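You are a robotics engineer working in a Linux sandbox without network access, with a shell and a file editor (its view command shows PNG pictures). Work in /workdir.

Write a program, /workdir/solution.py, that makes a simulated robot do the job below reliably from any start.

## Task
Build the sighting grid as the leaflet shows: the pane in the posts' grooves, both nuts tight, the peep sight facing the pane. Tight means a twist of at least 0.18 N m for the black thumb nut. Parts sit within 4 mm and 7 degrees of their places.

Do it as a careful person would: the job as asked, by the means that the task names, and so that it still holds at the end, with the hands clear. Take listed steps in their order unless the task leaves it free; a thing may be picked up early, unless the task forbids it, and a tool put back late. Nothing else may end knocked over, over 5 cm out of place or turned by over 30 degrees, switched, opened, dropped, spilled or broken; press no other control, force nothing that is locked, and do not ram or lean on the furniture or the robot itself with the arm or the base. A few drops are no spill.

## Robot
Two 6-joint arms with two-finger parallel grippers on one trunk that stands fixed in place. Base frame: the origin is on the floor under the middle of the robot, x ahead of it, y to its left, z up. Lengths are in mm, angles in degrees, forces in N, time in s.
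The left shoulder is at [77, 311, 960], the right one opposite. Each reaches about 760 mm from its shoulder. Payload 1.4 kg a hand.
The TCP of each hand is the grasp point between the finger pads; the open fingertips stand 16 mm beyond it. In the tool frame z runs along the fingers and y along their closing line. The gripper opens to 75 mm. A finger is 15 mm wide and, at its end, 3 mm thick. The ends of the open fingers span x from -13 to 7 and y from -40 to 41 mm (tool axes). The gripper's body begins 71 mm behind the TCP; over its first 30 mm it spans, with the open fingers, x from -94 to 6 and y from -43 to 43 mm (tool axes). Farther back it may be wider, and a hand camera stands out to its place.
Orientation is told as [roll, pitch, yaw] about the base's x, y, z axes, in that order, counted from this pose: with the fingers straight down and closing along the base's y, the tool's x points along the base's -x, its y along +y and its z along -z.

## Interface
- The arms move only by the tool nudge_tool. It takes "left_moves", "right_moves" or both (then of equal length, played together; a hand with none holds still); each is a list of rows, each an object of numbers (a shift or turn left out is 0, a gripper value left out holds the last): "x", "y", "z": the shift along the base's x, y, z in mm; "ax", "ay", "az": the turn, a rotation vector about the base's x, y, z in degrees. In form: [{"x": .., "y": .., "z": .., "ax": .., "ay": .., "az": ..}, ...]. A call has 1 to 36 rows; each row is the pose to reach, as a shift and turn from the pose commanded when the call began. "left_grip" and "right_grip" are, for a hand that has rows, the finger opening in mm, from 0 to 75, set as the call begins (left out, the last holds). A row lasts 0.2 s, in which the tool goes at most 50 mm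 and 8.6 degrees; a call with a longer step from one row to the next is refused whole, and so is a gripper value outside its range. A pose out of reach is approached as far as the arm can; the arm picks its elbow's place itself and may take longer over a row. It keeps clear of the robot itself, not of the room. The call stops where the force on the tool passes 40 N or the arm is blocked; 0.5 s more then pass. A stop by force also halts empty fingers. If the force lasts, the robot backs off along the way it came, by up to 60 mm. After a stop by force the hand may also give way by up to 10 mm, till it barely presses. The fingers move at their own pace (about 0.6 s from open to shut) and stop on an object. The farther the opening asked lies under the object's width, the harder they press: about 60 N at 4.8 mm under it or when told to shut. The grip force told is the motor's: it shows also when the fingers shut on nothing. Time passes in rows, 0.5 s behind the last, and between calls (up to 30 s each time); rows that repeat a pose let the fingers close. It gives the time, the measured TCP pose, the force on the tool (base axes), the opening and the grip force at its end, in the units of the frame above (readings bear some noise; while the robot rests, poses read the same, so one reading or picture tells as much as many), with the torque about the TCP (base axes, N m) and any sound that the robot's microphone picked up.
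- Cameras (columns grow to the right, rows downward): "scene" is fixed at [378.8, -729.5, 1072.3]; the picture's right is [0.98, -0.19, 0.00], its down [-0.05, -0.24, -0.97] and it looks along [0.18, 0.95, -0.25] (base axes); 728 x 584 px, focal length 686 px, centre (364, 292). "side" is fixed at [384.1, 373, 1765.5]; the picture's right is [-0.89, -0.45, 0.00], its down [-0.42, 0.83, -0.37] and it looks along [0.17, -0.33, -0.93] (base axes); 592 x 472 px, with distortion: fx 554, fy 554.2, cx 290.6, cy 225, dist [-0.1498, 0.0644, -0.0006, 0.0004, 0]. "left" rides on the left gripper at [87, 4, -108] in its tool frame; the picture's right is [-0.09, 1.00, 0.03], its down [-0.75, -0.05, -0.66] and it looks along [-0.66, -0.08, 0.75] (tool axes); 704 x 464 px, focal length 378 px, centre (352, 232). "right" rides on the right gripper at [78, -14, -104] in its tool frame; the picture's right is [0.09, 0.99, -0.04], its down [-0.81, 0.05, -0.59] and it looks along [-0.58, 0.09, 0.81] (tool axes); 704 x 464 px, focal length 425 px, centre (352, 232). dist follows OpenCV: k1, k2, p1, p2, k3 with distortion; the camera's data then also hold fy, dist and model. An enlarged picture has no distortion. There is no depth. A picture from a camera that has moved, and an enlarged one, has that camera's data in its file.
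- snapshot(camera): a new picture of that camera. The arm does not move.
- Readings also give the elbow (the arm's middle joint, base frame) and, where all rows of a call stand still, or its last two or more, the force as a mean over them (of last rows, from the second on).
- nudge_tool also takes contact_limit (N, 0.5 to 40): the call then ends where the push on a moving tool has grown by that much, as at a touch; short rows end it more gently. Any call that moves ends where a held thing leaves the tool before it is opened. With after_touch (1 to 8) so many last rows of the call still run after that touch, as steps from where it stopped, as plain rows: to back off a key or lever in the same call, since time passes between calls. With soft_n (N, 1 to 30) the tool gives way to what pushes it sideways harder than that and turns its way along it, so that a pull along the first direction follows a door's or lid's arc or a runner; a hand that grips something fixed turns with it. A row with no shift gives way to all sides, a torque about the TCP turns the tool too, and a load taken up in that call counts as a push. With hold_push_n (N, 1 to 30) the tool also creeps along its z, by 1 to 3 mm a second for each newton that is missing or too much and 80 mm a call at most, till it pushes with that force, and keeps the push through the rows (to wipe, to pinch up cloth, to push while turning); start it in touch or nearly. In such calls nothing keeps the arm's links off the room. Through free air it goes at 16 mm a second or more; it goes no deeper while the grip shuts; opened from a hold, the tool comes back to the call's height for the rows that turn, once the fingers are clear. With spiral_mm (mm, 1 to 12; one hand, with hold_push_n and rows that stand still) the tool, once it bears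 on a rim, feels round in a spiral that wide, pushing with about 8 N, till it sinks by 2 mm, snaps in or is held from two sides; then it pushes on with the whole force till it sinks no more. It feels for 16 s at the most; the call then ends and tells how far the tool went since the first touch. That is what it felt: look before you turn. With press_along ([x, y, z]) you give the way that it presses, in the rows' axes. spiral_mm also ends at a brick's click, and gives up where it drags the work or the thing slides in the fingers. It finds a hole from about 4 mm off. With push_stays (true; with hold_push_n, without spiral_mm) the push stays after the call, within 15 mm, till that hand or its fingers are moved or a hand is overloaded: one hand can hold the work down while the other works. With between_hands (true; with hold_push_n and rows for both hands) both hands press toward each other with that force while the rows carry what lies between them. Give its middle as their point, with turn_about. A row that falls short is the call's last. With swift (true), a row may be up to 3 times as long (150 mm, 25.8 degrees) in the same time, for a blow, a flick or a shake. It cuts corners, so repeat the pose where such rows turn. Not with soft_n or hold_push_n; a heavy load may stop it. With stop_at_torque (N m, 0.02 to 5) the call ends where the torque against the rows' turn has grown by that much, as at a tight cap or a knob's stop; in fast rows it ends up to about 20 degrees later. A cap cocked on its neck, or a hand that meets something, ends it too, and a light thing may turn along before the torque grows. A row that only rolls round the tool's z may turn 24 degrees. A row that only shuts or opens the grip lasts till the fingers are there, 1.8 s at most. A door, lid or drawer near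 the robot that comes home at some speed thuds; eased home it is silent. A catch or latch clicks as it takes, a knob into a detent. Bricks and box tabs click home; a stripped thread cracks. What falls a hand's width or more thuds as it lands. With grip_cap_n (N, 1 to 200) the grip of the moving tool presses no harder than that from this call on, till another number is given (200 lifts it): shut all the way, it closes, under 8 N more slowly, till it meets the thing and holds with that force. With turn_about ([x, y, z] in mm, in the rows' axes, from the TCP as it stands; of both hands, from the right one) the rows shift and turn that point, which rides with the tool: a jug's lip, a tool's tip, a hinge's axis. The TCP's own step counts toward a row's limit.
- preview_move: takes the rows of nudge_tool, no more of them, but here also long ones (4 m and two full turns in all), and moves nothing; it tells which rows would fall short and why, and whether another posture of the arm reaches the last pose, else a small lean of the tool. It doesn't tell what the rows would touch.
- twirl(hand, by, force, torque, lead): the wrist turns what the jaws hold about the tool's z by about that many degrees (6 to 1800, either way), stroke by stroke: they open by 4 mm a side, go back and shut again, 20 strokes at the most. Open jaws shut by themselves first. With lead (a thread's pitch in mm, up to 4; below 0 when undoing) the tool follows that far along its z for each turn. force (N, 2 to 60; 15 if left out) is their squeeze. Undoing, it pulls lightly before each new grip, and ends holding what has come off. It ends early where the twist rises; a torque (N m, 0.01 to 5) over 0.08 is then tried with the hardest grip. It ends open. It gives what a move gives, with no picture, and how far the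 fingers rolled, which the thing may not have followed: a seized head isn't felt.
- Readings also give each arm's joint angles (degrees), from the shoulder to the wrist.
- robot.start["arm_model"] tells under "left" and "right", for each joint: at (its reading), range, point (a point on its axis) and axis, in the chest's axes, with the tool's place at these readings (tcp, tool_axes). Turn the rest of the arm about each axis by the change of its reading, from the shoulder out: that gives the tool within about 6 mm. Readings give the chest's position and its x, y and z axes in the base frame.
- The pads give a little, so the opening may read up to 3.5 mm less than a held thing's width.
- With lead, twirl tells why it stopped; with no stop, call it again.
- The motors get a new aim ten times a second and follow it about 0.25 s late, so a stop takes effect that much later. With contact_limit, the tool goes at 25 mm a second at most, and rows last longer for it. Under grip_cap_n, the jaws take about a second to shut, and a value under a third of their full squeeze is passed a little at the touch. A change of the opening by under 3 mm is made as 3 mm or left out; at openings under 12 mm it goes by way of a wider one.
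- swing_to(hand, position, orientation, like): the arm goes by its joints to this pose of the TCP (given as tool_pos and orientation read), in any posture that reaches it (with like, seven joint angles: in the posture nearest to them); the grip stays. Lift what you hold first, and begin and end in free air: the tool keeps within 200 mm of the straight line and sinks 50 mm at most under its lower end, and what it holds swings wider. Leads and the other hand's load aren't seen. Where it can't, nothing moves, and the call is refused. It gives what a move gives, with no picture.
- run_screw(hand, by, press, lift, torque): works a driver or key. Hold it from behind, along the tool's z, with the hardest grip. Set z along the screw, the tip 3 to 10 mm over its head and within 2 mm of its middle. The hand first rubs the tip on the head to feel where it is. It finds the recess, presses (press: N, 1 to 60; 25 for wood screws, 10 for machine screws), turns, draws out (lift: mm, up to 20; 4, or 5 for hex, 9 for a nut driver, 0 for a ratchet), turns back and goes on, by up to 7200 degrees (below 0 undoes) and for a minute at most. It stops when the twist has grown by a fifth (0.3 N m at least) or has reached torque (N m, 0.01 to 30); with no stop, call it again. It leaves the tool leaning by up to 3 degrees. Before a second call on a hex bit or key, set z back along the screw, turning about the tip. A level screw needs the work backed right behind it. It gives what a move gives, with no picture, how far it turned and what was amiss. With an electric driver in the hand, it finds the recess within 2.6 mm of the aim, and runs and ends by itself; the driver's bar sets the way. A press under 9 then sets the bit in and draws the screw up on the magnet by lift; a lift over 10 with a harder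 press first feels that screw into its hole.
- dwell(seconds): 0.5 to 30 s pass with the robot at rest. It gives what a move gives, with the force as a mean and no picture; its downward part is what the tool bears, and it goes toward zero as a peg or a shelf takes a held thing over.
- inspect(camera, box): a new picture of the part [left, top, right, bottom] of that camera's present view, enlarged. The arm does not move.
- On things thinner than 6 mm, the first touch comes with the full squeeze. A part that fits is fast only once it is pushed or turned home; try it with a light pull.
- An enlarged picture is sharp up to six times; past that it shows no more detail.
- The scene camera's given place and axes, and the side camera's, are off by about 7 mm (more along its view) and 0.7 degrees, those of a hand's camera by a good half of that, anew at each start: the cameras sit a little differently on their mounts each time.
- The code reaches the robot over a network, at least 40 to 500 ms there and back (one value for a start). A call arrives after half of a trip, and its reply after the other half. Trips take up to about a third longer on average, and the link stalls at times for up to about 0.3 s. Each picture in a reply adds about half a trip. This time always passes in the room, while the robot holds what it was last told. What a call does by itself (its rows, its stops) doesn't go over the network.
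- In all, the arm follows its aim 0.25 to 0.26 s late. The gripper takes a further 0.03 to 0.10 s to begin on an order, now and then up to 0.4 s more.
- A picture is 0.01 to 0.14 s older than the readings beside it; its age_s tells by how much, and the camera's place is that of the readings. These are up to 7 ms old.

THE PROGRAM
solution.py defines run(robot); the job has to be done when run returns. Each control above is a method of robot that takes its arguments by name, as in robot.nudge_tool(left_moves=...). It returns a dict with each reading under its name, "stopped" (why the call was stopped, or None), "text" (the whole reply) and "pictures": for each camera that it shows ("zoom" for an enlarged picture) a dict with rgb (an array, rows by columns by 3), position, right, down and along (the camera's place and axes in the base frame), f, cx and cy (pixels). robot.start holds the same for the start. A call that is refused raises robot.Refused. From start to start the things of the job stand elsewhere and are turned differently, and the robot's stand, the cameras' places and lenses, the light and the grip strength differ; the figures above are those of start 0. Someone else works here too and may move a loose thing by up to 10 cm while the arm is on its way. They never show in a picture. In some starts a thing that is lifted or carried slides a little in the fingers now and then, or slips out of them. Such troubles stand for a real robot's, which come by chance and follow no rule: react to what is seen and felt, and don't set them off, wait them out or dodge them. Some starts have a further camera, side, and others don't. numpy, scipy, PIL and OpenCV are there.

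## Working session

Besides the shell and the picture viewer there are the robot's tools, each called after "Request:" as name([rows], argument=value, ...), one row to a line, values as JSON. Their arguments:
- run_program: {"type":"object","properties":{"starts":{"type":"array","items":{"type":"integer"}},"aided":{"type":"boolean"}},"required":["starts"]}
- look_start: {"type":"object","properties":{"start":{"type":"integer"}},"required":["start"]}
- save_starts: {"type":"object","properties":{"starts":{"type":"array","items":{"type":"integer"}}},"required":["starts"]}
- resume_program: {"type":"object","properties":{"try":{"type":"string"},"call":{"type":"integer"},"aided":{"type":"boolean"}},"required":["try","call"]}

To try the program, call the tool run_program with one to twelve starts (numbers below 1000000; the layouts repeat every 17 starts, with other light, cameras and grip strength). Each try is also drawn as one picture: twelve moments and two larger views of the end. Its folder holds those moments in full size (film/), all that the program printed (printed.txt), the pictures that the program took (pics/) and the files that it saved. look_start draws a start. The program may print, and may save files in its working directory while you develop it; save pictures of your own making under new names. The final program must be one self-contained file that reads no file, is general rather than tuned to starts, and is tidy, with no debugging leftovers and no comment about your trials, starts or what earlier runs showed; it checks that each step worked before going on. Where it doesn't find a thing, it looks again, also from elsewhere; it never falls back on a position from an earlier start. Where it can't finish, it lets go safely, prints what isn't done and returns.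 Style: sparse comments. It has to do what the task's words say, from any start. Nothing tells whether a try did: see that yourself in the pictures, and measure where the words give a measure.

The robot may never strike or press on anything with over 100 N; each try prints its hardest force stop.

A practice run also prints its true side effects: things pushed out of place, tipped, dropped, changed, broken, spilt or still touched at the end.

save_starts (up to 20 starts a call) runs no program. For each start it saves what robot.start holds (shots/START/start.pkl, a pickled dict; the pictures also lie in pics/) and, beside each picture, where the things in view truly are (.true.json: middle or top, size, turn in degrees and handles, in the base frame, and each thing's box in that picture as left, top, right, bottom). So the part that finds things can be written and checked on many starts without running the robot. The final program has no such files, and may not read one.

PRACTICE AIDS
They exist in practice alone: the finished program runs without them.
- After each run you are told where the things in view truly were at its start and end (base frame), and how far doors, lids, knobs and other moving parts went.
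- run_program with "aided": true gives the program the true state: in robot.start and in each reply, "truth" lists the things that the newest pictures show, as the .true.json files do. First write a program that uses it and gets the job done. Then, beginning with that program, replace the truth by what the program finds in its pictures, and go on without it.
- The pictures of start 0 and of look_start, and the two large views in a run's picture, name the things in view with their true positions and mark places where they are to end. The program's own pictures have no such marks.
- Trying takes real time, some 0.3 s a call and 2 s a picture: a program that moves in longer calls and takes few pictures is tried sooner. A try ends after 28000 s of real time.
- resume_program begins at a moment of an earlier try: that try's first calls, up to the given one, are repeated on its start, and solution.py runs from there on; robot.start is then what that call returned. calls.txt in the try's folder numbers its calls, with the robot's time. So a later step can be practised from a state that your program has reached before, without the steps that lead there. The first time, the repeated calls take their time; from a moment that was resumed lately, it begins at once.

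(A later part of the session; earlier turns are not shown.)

```bash
cd /workdir; python3 -c "
import json,glob,pickle
for i in range(17):
    s=pickle.load(open(f'shots/{i}/start.pkl','rb'))
    print('==',i, s['left_tool_pos'], s['right_tool_pos'], s['chest position'], {c:(p['position'],p['rgb'].shape,p['f']) for c,p in s['pictures'].items()})
    seen={}
    for f in glob.glob(f'shots/{i}/pics/*.true.json'):
        d=json.load(open(f))
        for t in (d if isinstance(d,list) else d['things']):
            k=json.dumps({a:b for a,b in t.items() if a!='box'})
            seen[k]=1
    for k in sorted(seen): print('  ',k)
" | head -150
```

```text
== 0 [262.4, 468.9, 1018.8] [299.4, -144.7, 958.8] [-0.0, 0.1, 959.9] {'scene': (array([ 378.8, -729.5, 1072.3]), (584, 728, 3), 685.9), 'right': (array([ 221.8, -160.7, 1063.1]), (464, 704, 3), 425.4), 'left': (array([ 175.8,  471.1, 1126.3]), (464, 704, 3), 377.9), 'side': (array([ 384.1,  373. , 1765.5]), (472, 592, 3), 554.0)}
   {"name": "black thumb nut", "centre": [438.0, -181.0, 747.0], "size": [26.0, 26.0, 16.0], "yaw": 132.0, "tilt": 0, "foot_top_z": [739.0, 755.0]}
   {"name": "black thumb nut", "centre": [519.0, -119.0, 747.0], "size": [26.0, 26.0, 16.0], "yaw": -179.0, "tilt": 0, "foot_top_z": [739.0, 755.0]}
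   {"name": "grid frame base", "centre": [639.0, 56.0, 750.0], "size": [200.0, 150.0, 22.0], "yaw": -96.0, "tilt": 0, "foot_top_z": [739.0, 761.0]}
   {"name": "grid pane", "centre": [671.0, 230.0, 797.0], "size": [134.0, 3.0, 108.0], "yaw": 169.0, "tilt": 2, "foot_top_z": [743.0, 851.0]}
   {"name": "grooved post", "centre": [644.0, -119.0, 822.0], "size": [24.0, 24.0, 155.0], "yaw": -94.0, "tilt": 0, "foot_top_z": [744.0, 899.0]}
   {"name": "grooved post", "centre": [706.0, -121.0, 822.0], "size": [24.0, 24.0, 155.0], "yaw": -169.0, "tilt": 0, "foot_top_z": [744.0, 899.0]}
   {"name": "peep sight", "centre": [464.0, 234.0, 761.0], "size": [28.0, 18.0, 44.0], "yaw": 82.0, "tilt": 0, "foot_top_z": [739.0, 783.0]}
   {"name": "post holder", "centre": [644.0, -119.0, 750.0], "size": [56.0, 176.0, 21.0], "yaw": 89.0, "tilt": 0, "foot_top_z": [739.0, 760.0]}
   {"name": "prism arm", "centre": [476.0, -288.0, 754.0], "size": [107.0, 26.0, 29.0], "yaw": -49.0, "tilt": 0, "foot_top_z": [739.0, 768.0]}
   {"name": "sight stem", "centre": [590.0, 362.0, 766.0], "size": [18.0, 18.0, 53.0], "yaw": -43.0, "tilt": 0, "foot_top_z": [739.0, 792.0]}
   {"name": "thick thumb", "centre": [515.0, 445.0, 767.0], "size": [23.0, 23.0, 56.0], "yaw": -78.0, "tilt": 0, "foot_top_z": [739.0, 795.0]}
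   {"name": "top rail", "centre": [470.0, 10.0, 747.0], "size": [176.0, 24.0, 15.0], "yaw": -90.0, "tilt": 0, "foot_top_z": [739.0, 754.0]}
   {"name": "wooden palm", "centre": [640.0, 457.0, 787.0], "size": [102.0, 33.0, 95.0], "yaw": -147.0, "tilt": 0, "foot_top_z": [739.0, 834.0]}
== 1 [311.2, 121.6, 954.6] [310.2, -116.9, 989.5] [-0.1, -0.1, 959.8] {'scene': (array([ -15.3, -788.8, 1158.1]), (584, 728, 3), 771.4), 'right': (array([ 229.9, -130.9, 1098.1]), (464, 704, 3), 392.3), 'left': (array([ 232.6,  130.9, 1058.4]), (464, 704, 3), 361.0), 'side': (array([ 496.9, -150.3, 2055.5]), (472, 592, 3), 587.3)}
   {"name": "black thumb nut", "centre": [228.0, -233.0, 743.0], "size": [26.0, 26.0, 16.0], "yaw": -17.0, "tilt": 0, "foot_top_z": [735.0, 751.0]}
   {"name": "black thumb nut", "centre": [342.0, -300.0, 743.0], "size": [26.0, 26.0, 16.0], "yaw": 54.0, "tilt": 0, "foot_top_z": [735.0, 751.0]}
   {"name": "brass column", "centre": [451.0, -377.0, 812.0], "size": [24.0, 24.0, 142.0], "yaw": -85.0, "tilt": 0, "foot_top_z": [741.0, 883.0]}
   {"name": "column holder", "centre": [451.0, -377.0, 749.0], "size": [70.0, 70.0, 28.0], "yaw": -85.0, "tilt": 0, "foot_top_z": [735.0, 763.0]}
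   {"name": "grid frame base", "centre": [432.0, 0.0, 746.0], "size": [200.0, 150.0, 22.0], "yaw": -97.0, "tilt": 0, "foot_top_z": [735.0, 757.0]}
   {"name": "grid pane", "centre": [448.0, -192.0, 793.0], "size": [134.0, 3.0, 108.0], "yaw": -16.0, "tilt": 2, "foot_top_z": [739.0, 847.0]}
   {"name": "grooved post", "centre": [365.0, 156.0, 818.0], "size": [24.0, 24.0, 155.0], "yaw": 165.0, "tilt": 0, "foot_top_z": [740.0, 895.0]}
   {"name": "grooved post", "centre": [427.0, 152.0, 818.0], "size": [24.0, 24.0, 155.0], "yaw": 9.0, "tilt": 0, "foot_top_z": [740.0, 895.0]}
   {"name": "pane holder", "centre": [448.0, -190.0, 747.0], "size": [60.0, 156.0, 24.0], "yaw": -106.0, "tilt": 0, "foot_top_z": [735.0, 759.0]}
   {"name": "peep sight", "centre": [230.0, 59.0, 757.0], "size": [28.0, 18.0, 44.0], "yaw": -57.0, "tilt": 0, "foot_top_z": [735.0, 779.0]}
   {"name": "post holder", "centre": [427.0, 152.0, 746.0], "size": [56.0, 176.0, 21.0], "yaw": -93.0, "tilt": 0, "foot_top_z": [735.0, 756.0]}
   {"name": "prism arm", "centre": [257.0, -380.0, 750.0], "size": [107.0, 26.0, 29.0], "yaw": -130.0, "tilt": 0, "foot_top_z": [735.0, 764.0]}
   {"name": "sight stem", "centre": [257.0, 134.0, 762.0], "size": [18.0, 18.0, 53.0], "yaw": 79.0, "tilt": 0, "foot_top_z": [735.0, 788.0]}
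   {"name": "thick thumb", "centre": [280.0, 362.0, 763.0], "size": [23.0, 23.0, 56.0], "yaw": -73.0, "tilt": 0, "foot_top_z": [735.0, 791.0]}
   {"name": "top rail", "centre": [263.0, -72.0, 743.0], "size": [176.0, 24.0, 15.0], "yaw": -90.0, "tilt": 0, "foot_top_z": [735.0, 750.0]}
   {"name": "wooden palm", "centre": [454.0, 304.0, 783.0], "size": [102.0, 33.0, 95.0], "yaw": -126.0, "tilt": 0, "foot_top_z": [735.0, 830.0]}
== 2 [347.2, 189.3, 964.0] [266.4, -50.7, 962.2] [-0.1, -0.1, 960.0] {'scene': (array([ 229.8,  902. , 1046.5]), (584, 728, 3), 694.6), 'right': (array([ 183.4,  -54.8, 1065.4]), (464, 704, 3), 396.5), 'left': (array([ 257.3,  196.2, 1071.4]), (464, 704, 3), 363.4), 'side': (array([ -80.4, -219.5, 2018.5]), (472, 592, 3), 605.1)}
   {"name": "black thumb nut", "centre": [229.0, -42.0, 750.0], "size": [26.0, 26.0, 16.0], "yaw": -146.0, "tilt": 0, "foot_top_z": [742.0, 758.0]}
   {"name": "black thumb nut", "centre": [242.0, -100.0, 750.0], "size": [26.0, 26.0, 16.0], "yaw": 42.0, "tilt": 0, "foot_top_z": [742.0, 758.0]}
   {"name": "brass column", "centre": [423.0, -297.0, 819.0], "size": [24.0, 24.0, 142.0], "yaw": -39.0, "tilt": 0, "foot_top_z": [748.0, 890.0]}
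   {"name": "column holder", "centre": [423.0, -297.0, 756.0], "size": [70.0, 70.0, 28.0], "yaw": -39.0, "tilt": 0, "foot_top_z": [742.0, 770.0]}
   {"name": "grid frame base", "centre": [411.0, 34.0, 753.0], "size": [200.0, 150.0, 22.0], "yaw": -90.0, "tilt": 0, "foot_top_z": [742.0, 764.0]}
   {"name": "grid pane", "centre": [473.0, 188.0, 800.0], "size": [134.0, 3.0, 108.0], "yaw": 169.0, "tilt": 2, "foot_top_z": [746.0, 854.0]}
   {"name": "grooved post", "centre": [405.0, -144.0, 825.0], "size": [24.0, 24.0, 155.0], "yaw": -66.0, "tilt": 0, "foot_top_z": [747.0, 902.0]}
   {"name": "grooved post", "centre": [462.0, -119.0, 825.0], "size": [24.0, 24.0, 155.0], "yaw": -168.0, "tilt": 0, "foot_top_z": [747.0, 902.0]}
   {"name": "pane holder", "centre": [473.0, 186.0, 754.0], "size": [60.0, 156.0, 24.0], "yaw": 79.0, "tilt": 0, "foot_top_z": [742.0, 766.0]}
   {"name": "peep sight", "centre": [227.0, 264.0, 764.0], "size": [28.0, 18.0, 44.0], "yaw": -80.0, "tilt": 0, "foot_top_z": [742.0, 786.0]}
   {"name": "post holder", "centre": [405.0, -144.0, 753.0], "size": [56.0, 176.0, 21.0], "yaw": 114.0, "tilt": 0, "foot_top_z": [742.0, 763.0]}
   {"name": "prism arm", "centre": [261.0, -343.0, 757.0], "size": [107.0, 26.0, 29.0], "yaw": -78.0, "tilt": 0, "foot_top_z": [742.0, 771.0]}
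   {"name": "sight stem", "centre": [457.0, 285.0, 769.0], "size": [18.0, 18.0, 53.0], "yaw": 122.0, "tilt": 0, "foot_top_z": [742.0, 795.0]}
   {"name": "thick thumb", "centre": [375.0, 384.0, 770.0], "size": [23.0, 23.0, 56.0], "yaw": -134.0, "tilt": 0, "foot_top_z": [742.0, 798.0]}
   {"name": "top rail", "centre": [239.0, 134.0, 750.0], "size": [176.0, 24.0, 15.0], "yaw": -82.0, "tilt": 0, "foot_top_z": [742.0, 757.0]}
   {"name": "wooden palm", "centre": [420.0, 417.0, 790.0], "size": [102.0, 33.0, 95.0], "yaw": -69.0, "tilt": 0, "foot_top_z": [742.0, 837.0]}
== 3 [300.2, 260.7, 964.9] [304.9, -301.6, 960.9] [-0.0, 0.1, 959.9] {'scene': (array([  271.1, -1142.8,  1104.8]), (584, 728, 3), 802.3), 'right': (array([ 218.8, -306.8, 1064.7]), (464, 704, 3), 360.5), 'left': (array([ 215.4,  270.7, 1070.4]), (464, 704, 3), 376.5), 'side': (array([  96.7,  -66. , 1741.9]), (472, 592, 3), 509.9)}
   {"name": "black thumb nut", "centre": [175.0, 119.0, 754.0], "size": [26.0, 26.0, 16.0], "yaw": 167.0, "tilt": 0, "foot_top_z": [746.0, 762.0]}
   {"name": "black thumb nut", "centre": [267.0, -72.0, 754.0], "size": [26.0, 26.0, 16.0], "yaw": 112.0, "tilt": 0, "foot_top_z": [746.0, 762.0]}
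   {"name": "brass column", "centre": [409.0, -214.0, 823.0], "size": [24.0, 24.0, 142.0], "yaw": -58.0, "tilt": 0, "foot_top_z": [752.0, 894.0]}
   {"name": "column holder", "centre": [409.0, -214.0, 760.0], "size": [70.0, 70.0, 28.0], "yaw": -58.0, "tilt": 0, "foot_top_z": [746.0, 774.0]}
   {"name": "grid frame base", "centre": [370.0, 143.0, 757.0], "size": [200.0, 150.0, 22.0], "yaw": -89.0, "tilt": 0, "foot_top_z": [746.0, 768.0]}
   {"name": "grid pane", "centre": [330.0, 298.0, 804.0], "size": [134.0, 3.0, 108.0], "yaw": 176.0, "tilt": 2, "foot_top_z": [750.0, 858.0]}
   {"name": "grooved post", "centre": [419.0, -60.0, 828.0], "size": [24.0, 24.0, 155.0], "yaw": 66.0, "tilt": 0, "foot_top_z": [751.0, 906.0]}
   {"name": "grooved post", "centre": [469.0, -97.0, 828.0], "size": [24.0, 24.0, 155.0], "yaw": -126.0, "tilt": 0, "foot_top_z": [751.0, 906.0]}
   {"name": "lucida board", "centre": [380.0, -442.0, 774.0], "size": [230.0, 160.0, 56.0], "yaw": -68.0, "tilt": 0, "foot_top_z": [746.0, 802.0]}
   {"name": "pane holder", "centre": [330.0, 296.0, 758.0], "size": [60.0, 156.0, 24.0], "yaw": 86.0, "tilt": 0, "foot_top_z": [746.0, 770.0]}
   {"name": "peep sight", "centre": [223.0, 341.0, 768.0], "size": [28.0, 18.0, 44.0], "yaw": 115.0, "tilt": 0, "foot_top_z": [746.0, 789.0]}
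   {"name": "prism arm", "centre": [233.0, -255.0, 760.0], "size": [107.0, 26.0, 29.0], "yaw": -51.0, "tilt": 0, "foot_top_z": [746.0, 775.0]}
   {"name": "sight stem", "centre": [369.0, 355.0, 772.0], "size": [18.0, 18.0, 53.0], "yaw": 40.0, "tilt": 0, "foot_top_z": [746.0, 799.0]}
   {"name": "thick thumb", "centre": [355.0, 527.0, 774.0], "size": [23.0, 23.0, 56.0], "yaw": -102.0, "tilt": 0, "foot_top_z": [746.0, 802.0]}
   {"name": "top rail", "centre": [218.0, 142.0, 753.0], "size": [176.0, 24.0, 15.0], "yaw": -85.0, "tilt": 0, "foot_top_z": [746.0, 761.0]}
   {"name": "wooden palm", "centre": [402.0, 452.0, 793.0], "size": [102.0, 33.0, 95.0], "yaw": -91.0, "tilt": 0, "foot_top_z": [746.0, 841.0]}
== 4 [271.7, 444.3, 955.2] [286.2, -168.3, 1006.1] [0.1, 0.3, 960.0] {'scene': (array([ -190.4, -1081.2,  1155.9]), (584, 728, 3), 802.3), 'right': (array([ 205.3, -176. , 1112.3]), (464, 704, 3), 381.8), 'left': (array([ 188.9,  454.9, 1061.8]), (464, 704, 3), 406.6), 'side': (array([ 211.5,  300.2, 1769.9]), (472, 592, 3), 567.8)}
   {"name": "black thumb nut", "centre": [381.0, -178.0, 745.0], "size": [26.0, 26.0, 16.0], "yaw": -159.0, "tilt": 0, "foot_top_z": [737.0, 753.0]}
   {"name": "black thumb nut", "centre": [455.0, -385.0, 745.0], "size": [26.0, 26.0, 16.0], "yaw": -87.0, "tilt": 0, "foot_top_z": [737.0, 753.0]}
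   {"name": "grid frame base", "centre": [542.0, -91.0, 748.0], "size": [200.0, 150.0, 22.0], "yaw": -104.0, "tilt": 0, "foot_top_z": [737.0, 759.0]}
   {"name": "grid pane", "centre": [447.0, -271.0, 795.0], "size": [134.0, 3.0, 108.0], "yaw": 4.0, "tilt": 2, "foot_top_z": [741.0, 850.0]}
   {"name": "grooved post", "centre": [464.0, 97.0, 820.0], "size": [24.0, 24.0, 155.0], "yaw": 82.0, "tilt": 0, "foot_top_z": [742.0, 897.0]}
   {"name": "grooved post", "centre": [526.0, 88.0, 820.0], "size": [24.0, 24.0, 155.0], "yaw": -86.0, "tilt": 0, "foot_top_z": [742.0, 897.0]}
   {"name": "long finger joint", "centre": [558.0, 574.0, 773.0], "size": [18.0, 18.0, 47.0], "yaw": -104.0, "tilt": 0, "foot_top_z": [749.0, 796.0]}
   {"name": "pane holder", "centre": [447.0, -269.0, 749.0], "size": [60.0, 156.0, 24.0], "yaw": -86.0, "tilt": 0, "foot_top_z": [737.0, 761.0]}
   {"name": "peep sight", "centre": [319.0, 110.0, 759.0], "size": [28.0, 18.0, 44.0], "yaw": -149.0, "tilt": 0, "foot_top_z": [737.0, 781.0]}
   {"name": "peg board", "centre": [592.0, 596.0, 747.0], "size": [110.0, 211.0, 19.0], "yaw": -104.0, "tilt": 0, "foot_top_z": [737.0, 756.0]}
   {"name": "prism arm", "centre": [374.0, -430.0, 752.0], "size": [107.0, 26.0, 29.0], "yaw": -125.0, "tilt": 0, "foot_top_z": [737.0, 766.0]}
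   {"name": "sight stem", "centre": [369.0, 63.0, 764.0], "size": [18.0, 18.0, 53.0], "yaw": 169.0, "tilt": 0, "foot_top_z": [737.0, 790.0]}
   {"name": "thick thumb", "centre": [505.0, 304.0, 765.0], "size": [23.0, 23.0, 56.0], "yaw": -126.0, "tilt": 0, "foot_top_z": [737.0, 793.0]}
   {"name": "top rail", "centre": [346.0, -53.0, 745.0], "size": [176.0, 24.0, 15.0], "yaw": -127.0, "tilt": 0, "foot_top_z": [737.0, 752.0]}
   {"name": "wooden palm", "centre": [578.0, 305.0, 785.0], "size": [102.0, 33.0, 95.0], "yaw": -121.0, "tilt": 0, "foot_top_z": [737.0, 832.0]}
   {"name": "wrist stand", "centre": [532.0, 405.0, 768.0], "size": [110.0, 110.0, 62.0], "yaw": -86.0, "tilt": 0, "foot_top_z": [737.0, 799.0]}
== 5 [265.7, 465.2, 1003.3] [345.0, -194.8, 965.5] [-0.0, -0.0, 959.8] {'scene': (array([   7.9, -646.8, 1244.9]), (584, 728, 3), 670.0), 'right': (array([ 263.2, -197. , 1071.4]), (464, 704, 3), 377.0), 'left': (array([ 183.1,  467.3, 1107.1]), (464, 704, 3), 343.1), 'side': (array([ 135. ,  196.8, 1765.4]), (472, 592, 3), 530.7)}
   {"name": "black thumb nut", "centre": [353.0, -212.0, 753.0], "size": [26.0, 26.0, 16.0], "yaw": 76.0, "tilt": 0, "foot_top_z": [745.0, 761.0]}
   {"name": "black thumb nut", "centre": [390.0, -290.0, 753.0], "size": [26.0, 26.0, 16.0], "yaw": -73.0, "tilt": 0, "foot_top_z": [745.0, 761.0]}
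   {"name": "brass column", "centre": [523.0, -349.0, 822.0], "size": [24.0, 24.0, 142.0], "yaw": -137.0, "tilt": 0, "foot_top_z": [751.0, 893.0]}
   {"name": "column holder", "centre": [523.0, -349.0, 759.0], "size": [70.0, 70.0, 28.0], "yaw": -137.0, "tilt": 0, "foot_top_z": [745.0, 773.0]}
   {"name": "grid frame base", "centre": [484.0, -19.0, 756.0], "size": [200.0, 150.0, 22.0], "yaw": 84.0, "tilt": 0, "foot_top_z": [745.0, 767.0]}
   {"name": "grid pane", "centre": [561.0, -221.0, 803.0], "size": [134.0, 3.0, 108.0], "yaw": -34.0, "tilt": 2, "foot_top_z": [749.0, 857.0]}
   {"name": "grooved post", "centre": [432.0, 143.0, 827.0], "size": [24.0, 24.0, 155.0], "yaw": -167.0, "tilt": 0, "foot_top_z": [750.0, 905.0]}
   {"name": "grooved post", "centre": [494.0, 144.0, 827.0], "size": [24.0, 24.0, 155.0], "yaw": -167.0, "tilt": 0, "foot_top_z": [750.0, 905.0]}
   {"name": "long finger joint", "centre": [470.0, 676.0, 780.0], "size": [18.0, 18.0, 47.0], "yaw": -110.0, "tilt": 0, "foot_top_z": [757.0, 804.0]}
   {"name": "pane holder", "centre": [562.0, -220.0, 757.0], "size": [60.0, 156.0, 24.0], "yaw": -124.0, "tilt": 0, "foot_top_z": [745.0, 769.0]}
   {"name": "peep sight", "centre": [503.0, 199.0, 767.0], "size": [28.0, 18.0, 44.0], "yaw": 19.0, "tilt": 0, "foot_top_z": [745.0, 788.0]}
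   {"name": "prism arm", "centre": [317.0, -436.0, 759.0], "size": [107.0, 26.0, 29.0], "yaw": -43.0, "tilt": 0, "foot_top_z": [745.0, 774.0]}
   {"name": "sight stem", "centre": [289.0, 165.0, 771.0], "size": [18.0, 18.0, 53.0], "yaw": 36.0, "tilt": 0, "foot_top_z": [745.0, 798.0]}
   {"name": "thick thumb", "centre": [404.0, 292.0, 773.0], "size": [23.0, 23.0, 56.0], "yaw": -134.0, "tilt": 0, "foot_top_z": [745.0, 801.0]}
   {"name": "top rail", "centre": [362.0, -21.0, 752.0], "size": [176.0, 24.0, 15.0], "yaw": -97.0, "tilt": 0, "foot_top_z": [745.0, 760.0]}
   {"name": "wooden palm", "centre": [524.0, 296.0, 792.0], "size": [102.0, 33.0, 95.0], "yaw": -134.0, "tilt": 0, "foot_top_z": [745.0, 840.0]}
== 6 [304.7, 130.2, 961.0] [299.1, -145.8, 961.0] [0.1, -0.1, 960.0] {'scene': (array([ 113.1,  719.9, 1052.5]), (584, 728, 3), 802.3), 'right': (array([ 216. , -162.7, 1066. ]), (464, 704, 3), 366.9), 'left': (array([ 218.1,  145.4, 1068.6]), (464, 704, 3), 367.2), 'side': (array([ 710.7,  -19.2, 2051.1]), (472, 592, 3), 575.7)}
   {"name": "black thumb nut", "centre": [314.0, -235.0, 750.0], "size": [26.0, 26.0, 16.0], "yaw": 85.0, "tilt": 0, "foot_top_z": [742.0, 758.0]}
   {"name": "black thumb nut", "centre": [316.0, -94.0, 750.0], "size": [26.0, 26.0, 16.0], "yaw": 119.0, "tilt": 0, "foot_top_z": [742.0, 758.0]}
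   {"name": "brass column", "centre": [547.0, -405.0, 819.0], "size": [24.0, 24.0, 142.0], "yaw": -108.0, "tilt": 0, "foot_top_z": [748.0, 890.0]}
   {"name": "column holder", "centre": [547.0, -405.0, 756.0], "size": [70.0, 70.0, 28.0], "yaw": -108.0, "tilt": 0, "foot_top_z": [742.0, 770.0]}
   {"name": "grid frame base", "centre": [551.0, 4.0, 753.0], "size": [200.0, 150.0, 22.0], "yaw": -106.0, "tilt": 0, "foot_top_z": [742.0, 764.0]}
   {"name": "grid pane", "centre": [535.0, 181.0, 800.0], "size": [134.0, 3.0, 108.0], "yaw": -5.0, "tilt": 2, "foot_top_z": [746.0, 854.0]}
   {"name": "grooved post", "centre": [429.0, -218.0, 824.0], "size": [24.0, 24.0, 155.0], "yaw": 168.0, "tilt": 0, "foot_top_z": [747.0, 902.0]}
   {"name": "grooved post", "centre": [485.0, -243.0, 824.0], "size": [24.0, 24.0, 155.0], "yaw": 66.0, "tilt": 0, "foot_top_z": [747.0, 902.0]}
   {"name": "pane holder", "centre": [535.0, 183.0, 754.0], "size": [60.0, 156.0, 24.0], "yaw": -95.0, "tilt": 0, "foot_top_z": [742.0, 766.0]}
   {"name": "peep sight", "centre": [508.0, 260.0, 763.0], "size": [28.0, 18.0, 44.0], "yaw": -132.0, "tilt": 0, "foot_top_z": [742.0, 785.0]}
   {"name": "post holder", "centre": [485.0, -243.0, 752.0], "size": [56.0, 176.0, 21.0], "yaw": -114.0, "tilt": 0, "foot_top_z": [742.0, 763.0]}
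   {"name": "prism arm", "centre": [348.0, -376.0, 756.0], "size": [107.0, 26.0, 29.0], "yaw": -76.0, "tilt": 0, "foot_top_z": [742.0, 771.0]}
   {"name": "sight stem", "centre": [327.0, 117.0, 768.0], "size": [18.0, 18.0, 53.0], "yaw": 70.0, "tilt": 0, "foot_top_z": [742.0, 795.0]}
   {"name": "thick thumb", "centre": [449.0, 408.0, 770.0], "size": [23.0, 23.0, 56.0], "yaw": -36.0, "tilt": 0, "foot_top_z": [742.0, 798.0]}
   {"name": "top rail", "centre": [424.0, -57.0, 749.0], "size": [176.0, 24.0, 15.0], "yaw": -101.0, "tilt": 0, "foot_top_z": [742.0, 757.0]}
   {"name": "wooden palm", "centre": [583.0, 389.0, 789.0], "size": [102.0, 33.0, 95.0], "yaw": -80.0, "tilt": 0, "foot_top_z": [742.0, 837.0]}
== 7 [285.0, 178.5, 1021.1] [277.4, -437.5, 957.2] [-0.0, 0.0, 960.1] {'scene': (array([ 224.5,  683.3, 1141.4]), (584, 728, 3), 787.2), 'right': (array([ 200.5, -442.1, 1063.9]), (464, 704, 3), 351.6), 'left': (array([ 201.1,  188. , 1127.6]), (464, 704, 3), 426.3), 'side': (array([ -84.8, -305. , 2004.6]), (472, 592, 3), 581.5)}
   {"name": "black thumb nut", "centre": [281.0, -18.0, 748.0], "size": [26.0, 26.0, 16.0], "yaw": -54.0, "tilt": 0, "foot_top_z": [740.0, 756.0]}
   {"name": "black thumb nut", "centre": [509.0, -119.0, 748.0], "size": [26.0, 26.0, 16.0], "yaw": 70.0, "tilt": 0, "foot_top_z": [740.0, 756.0]}
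   {"name": "brass column", "centre": [429.0, -377.0, 817.0], "size": [24.0, 24.0, 142.0], "yaw": -101.0, "tilt": 0, "foot_top_z": [746.0, 888.0]}
   {"name": "column holder", "centre": [429.0, -377.0, 754.0], "size": [70.0, 70.0, 28.0], "yaw": -101.0, "tilt": 0, "foot_top_z": [740.0, 768.0]}
   {"name": "grid frame base", "centre": [396.0, 36.0, 751.0], "size": [200.0, 150.0, 22.0], "yaw": -88.0, "tilt": 0, "foot_top_z": [740.0, 762.0]}
   {"name": "grid pane", "centre": [369.0, -145.0, 798.0], "size": [134.0, 3.0, 108.0], "yaw": 18.0, "tilt": 2, "foot_top_z": [744.0, 852.0]}
   {"name": "grooved post", "centre": [296.0, 198.0, 823.0], "size": [24.0, 24.0, 155.0], "yaw": 118.0, "tilt": 0, "foot_top_z": [745.0, 900.0]}
   {"name": "grooved post", "centre": [351.0, 227.0, 823.0], "size": [24.0, 24.0, 155.0], "yaw": 128.0, "tilt": 0, "foot_top_z": [745.0, 900.0]}
   {"name": "lucida board", "centre": [412.0, -565.0, 768.0], "size": [230.0, 160.0, 56.0], "yaw": -85.0, "tilt": 0, "foot_top_z": [740.0, 796.0]}
   {"name": "peep sight", "centre": [237.0, 108.0, 762.0], "size": [28.0, 18.0, 44.0], "yaw": -130.0, "tilt": 0, "foot_top_z": [740.0, 784.0]}
   {"name": "post holder", "centre": [351.0, 227.0, 751.0], "size": [56.0, 176.0, 21.0], "yaw": -62.0, "tilt": 0, "foot_top_z": [740.0, 761.0]}
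   {"name": "prism arm", "centre": [240.0, -384.0, 755.0], "size": [107.0, 26.0, 29.0], "yaw": -23.0, "tilt": 0, "foot_top_z": [740.0, 769.0]}
   {"name": "sight stem", "centre": [502.0, -51.0, 767.0], "size": [18.0, 18.0, 53.0], "yaw": -175.0, "tilt": 0, "foot_top_z": [740.0, 793.0]}
   {"name": "thick thumb", "centre": [332.0, 343.0, 768.0], "size": [23.0, 23.0, 56.0], "yaw": -38.0, "tilt": 0, "foot_top_z": [740.0, 796.0]}
   {"name": "top rail", "centre": [227.0, -53.0, 748.0], "size": [176.0, 24.0, 15.0], "yaw": -92.0, "tilt": 0, "foot_top_z": [740.0, 755.0]}
   {"name": "wooden palm", "centre": [464.0, 356.0, 788.0], "size": [102.0, 33.0, 95.0], "yaw": -59.0, "tilt": 0, "foot_top_z": [740.0, 835.0]}
== 8 [318.4, 233.8, 960.2] [270.3, -20.9, 960.6] [-0.0, -0.2, 960.1] {'scene': (array([ -76.5,  816.2, 1076.8]), (584, 728, 3), 656.5), 'right': (array([ 181. ,  -31.9, 1068.2]), (464, 704, 3), 357.2), 'left': (array([ 237.5,  241.3, 1066. ]), (464, 704, 3), 387.6), 'side': (array([ 627. ,  514.2, 2017.3]), (472, 592, 3), 557.6)}
   {"name": "black thumb nut", "centre": [323.0, 41.0, 749.0], "size": [26.0, 26.0, 16.0], "yaw": 74.0, "tilt": 0, "foot_top_z": [741.0, 757.0]}
   {"name": "black thumb nut", "centre": [408.0, -76.0, 749.0], "size": [26.0, 26.0, 16.0], "yaw": 164.0, "tilt": 0, "foot_top_z": [741.0, 757.0]}
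   {"name": "brass column", "centre": [519.0, -178.0, 818.0], "size": [24.0, 24.0, 142.0], "yaw": -28.0, "tilt": 0, "foot_top_z": [747.0, 889.0]}
   {"name": "column holder", "centre": [519.0, -178.0, 755.0], "size": [70.0, 70.0, 28.0], "yaw": -28.0, "tilt": 0, "foot_top_z": [741.0, 769.0]}
   {"name": "grid frame base", "centre": [435.0, 157.0, 752.0], "size": [200.0, 150.0, 22.0], "yaw": -69.0, "tilt": 0, "foot_top_z": [741.0, 763.0]}
   {"name": "grid pane", "centre": [512.0, -34.0, 799.0], "size": [134.0, 3.0, 108.0], "yaw": 14.0, "tilt": 2, "foot_top_z": [745.0, 853.0]}
   {"name": "grooved post", "centre": [307.0, 272.0, 824.0], "size": [24.0, 24.0, 155.0], "yaw": 39.0, "tilt": 0, "foot_top_z": [746.0, 901.0]}
   {"name": "grooved post", "centre": [356.0, 310.0, 824.0], "size": [24.0, 24.0, 155.0], "yaw": 140.0, "tilt": 0, "foot_top_z": [746.0, 901.0]}
   {"name": "pane holder", "centre": [511.0, -32.0, 753.0], "size": [60.0, 156.0, 24.0], "yaw": -76.0, "tilt": 0, "foot_top_z": [741.0, 765.0]}
   {"name": "peep sight", "centre": [582.0, 232.0, 763.0], "size": [28.0, 18.0, 44.0], "yaw": 8.0, "tilt": 0, "foot_top_z": [741.0, 785.0]}
   {"name": "post holder", "centre": [356.0, 310.0, 752.0], "size": [56.0, 176.0, 21.0], "yaw": -52.0, "tilt": 0, "foot_top_z": [741.0, 762.0]}
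   {"name": "prism arm", "centre": [395.0, -283.0, 756.0], "size": [107.0, 26.0, 29.0], "yaw": -68.0, "tilt": 0, "foot_top_z": [741.0, 770.0]}
   {"name": "sight stem", "centre": [556.0, 451.0, 768.0], "size": [18.0, 18.0, 53.0], "yaw": 173.0, "tilt": 0, "foot_top_z": [741.0, 794.0]}
   {"name": "thick thumb", "centre": [305.0, 540.0, 769.0], "size": [23.0, 23.0, 56.0], "yaw": -103.0, "tilt": 0, "foot_top_z": [741.0, 797.0]}
   {"name": "top rail", "centre": [342.0, -89.0, 749.0], "size": [176.0, 24.0, 15.0], "yaw": -88.0, "tilt": 0, "foot_top_z": [741.0, 756.0]}
   {"name": "wooden palm", "centre": [525.0, 541.0, 789.0], "size": [102.0, 33.0, 95.0], "yaw": -87.0, "tilt": 0, "foot_top_z": [741.0, 836.0]}Traceback (most recent call last):
  File "<string>", line 12, in <module>
    for k in sorted(seen): print('  ',k)
                           ~~~~~^^^^^^^^
BrokenPipeError: [Errno 32] Broken pipe
```

```bash
cd /workdir; mkdir -p tmp; python3 -c "
import pickle,numpy as np,cv2
for cam in ['scene','side']:
  ims=[]
  for i in range(17):
    s=pickle.load(open(f'shots/{i}/start.pkl','rb'))
    im=s['pictures'][cam]['rgb'][...,::-1].copy()
    cv2.putText(im,str(i),(10,30),0,1,(0,255,255),2)
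    ims.append(im)
  ims.append(ims[0]*0)
  for k in range(3):
    a=ims[k*6:k*6+6]
    cv2.imwrite(f'tmp/{cam}_{k}.jpg',np.vstack([np.hstack(a[:3]),np.hstack(a[3:])]),[1,92])
s=pickle.load(open('shots/0/start.pkl','rb'))
im=s['pictures']['scene']['rgb'][...,::-1]
cv2.imwrite('tmp/z.png',cv2.resize(im[140:520,270:728],None,fx=3,fy=3,interpolation=cv2.INTER_CUBIC))
"
```

```text
(no output)
```

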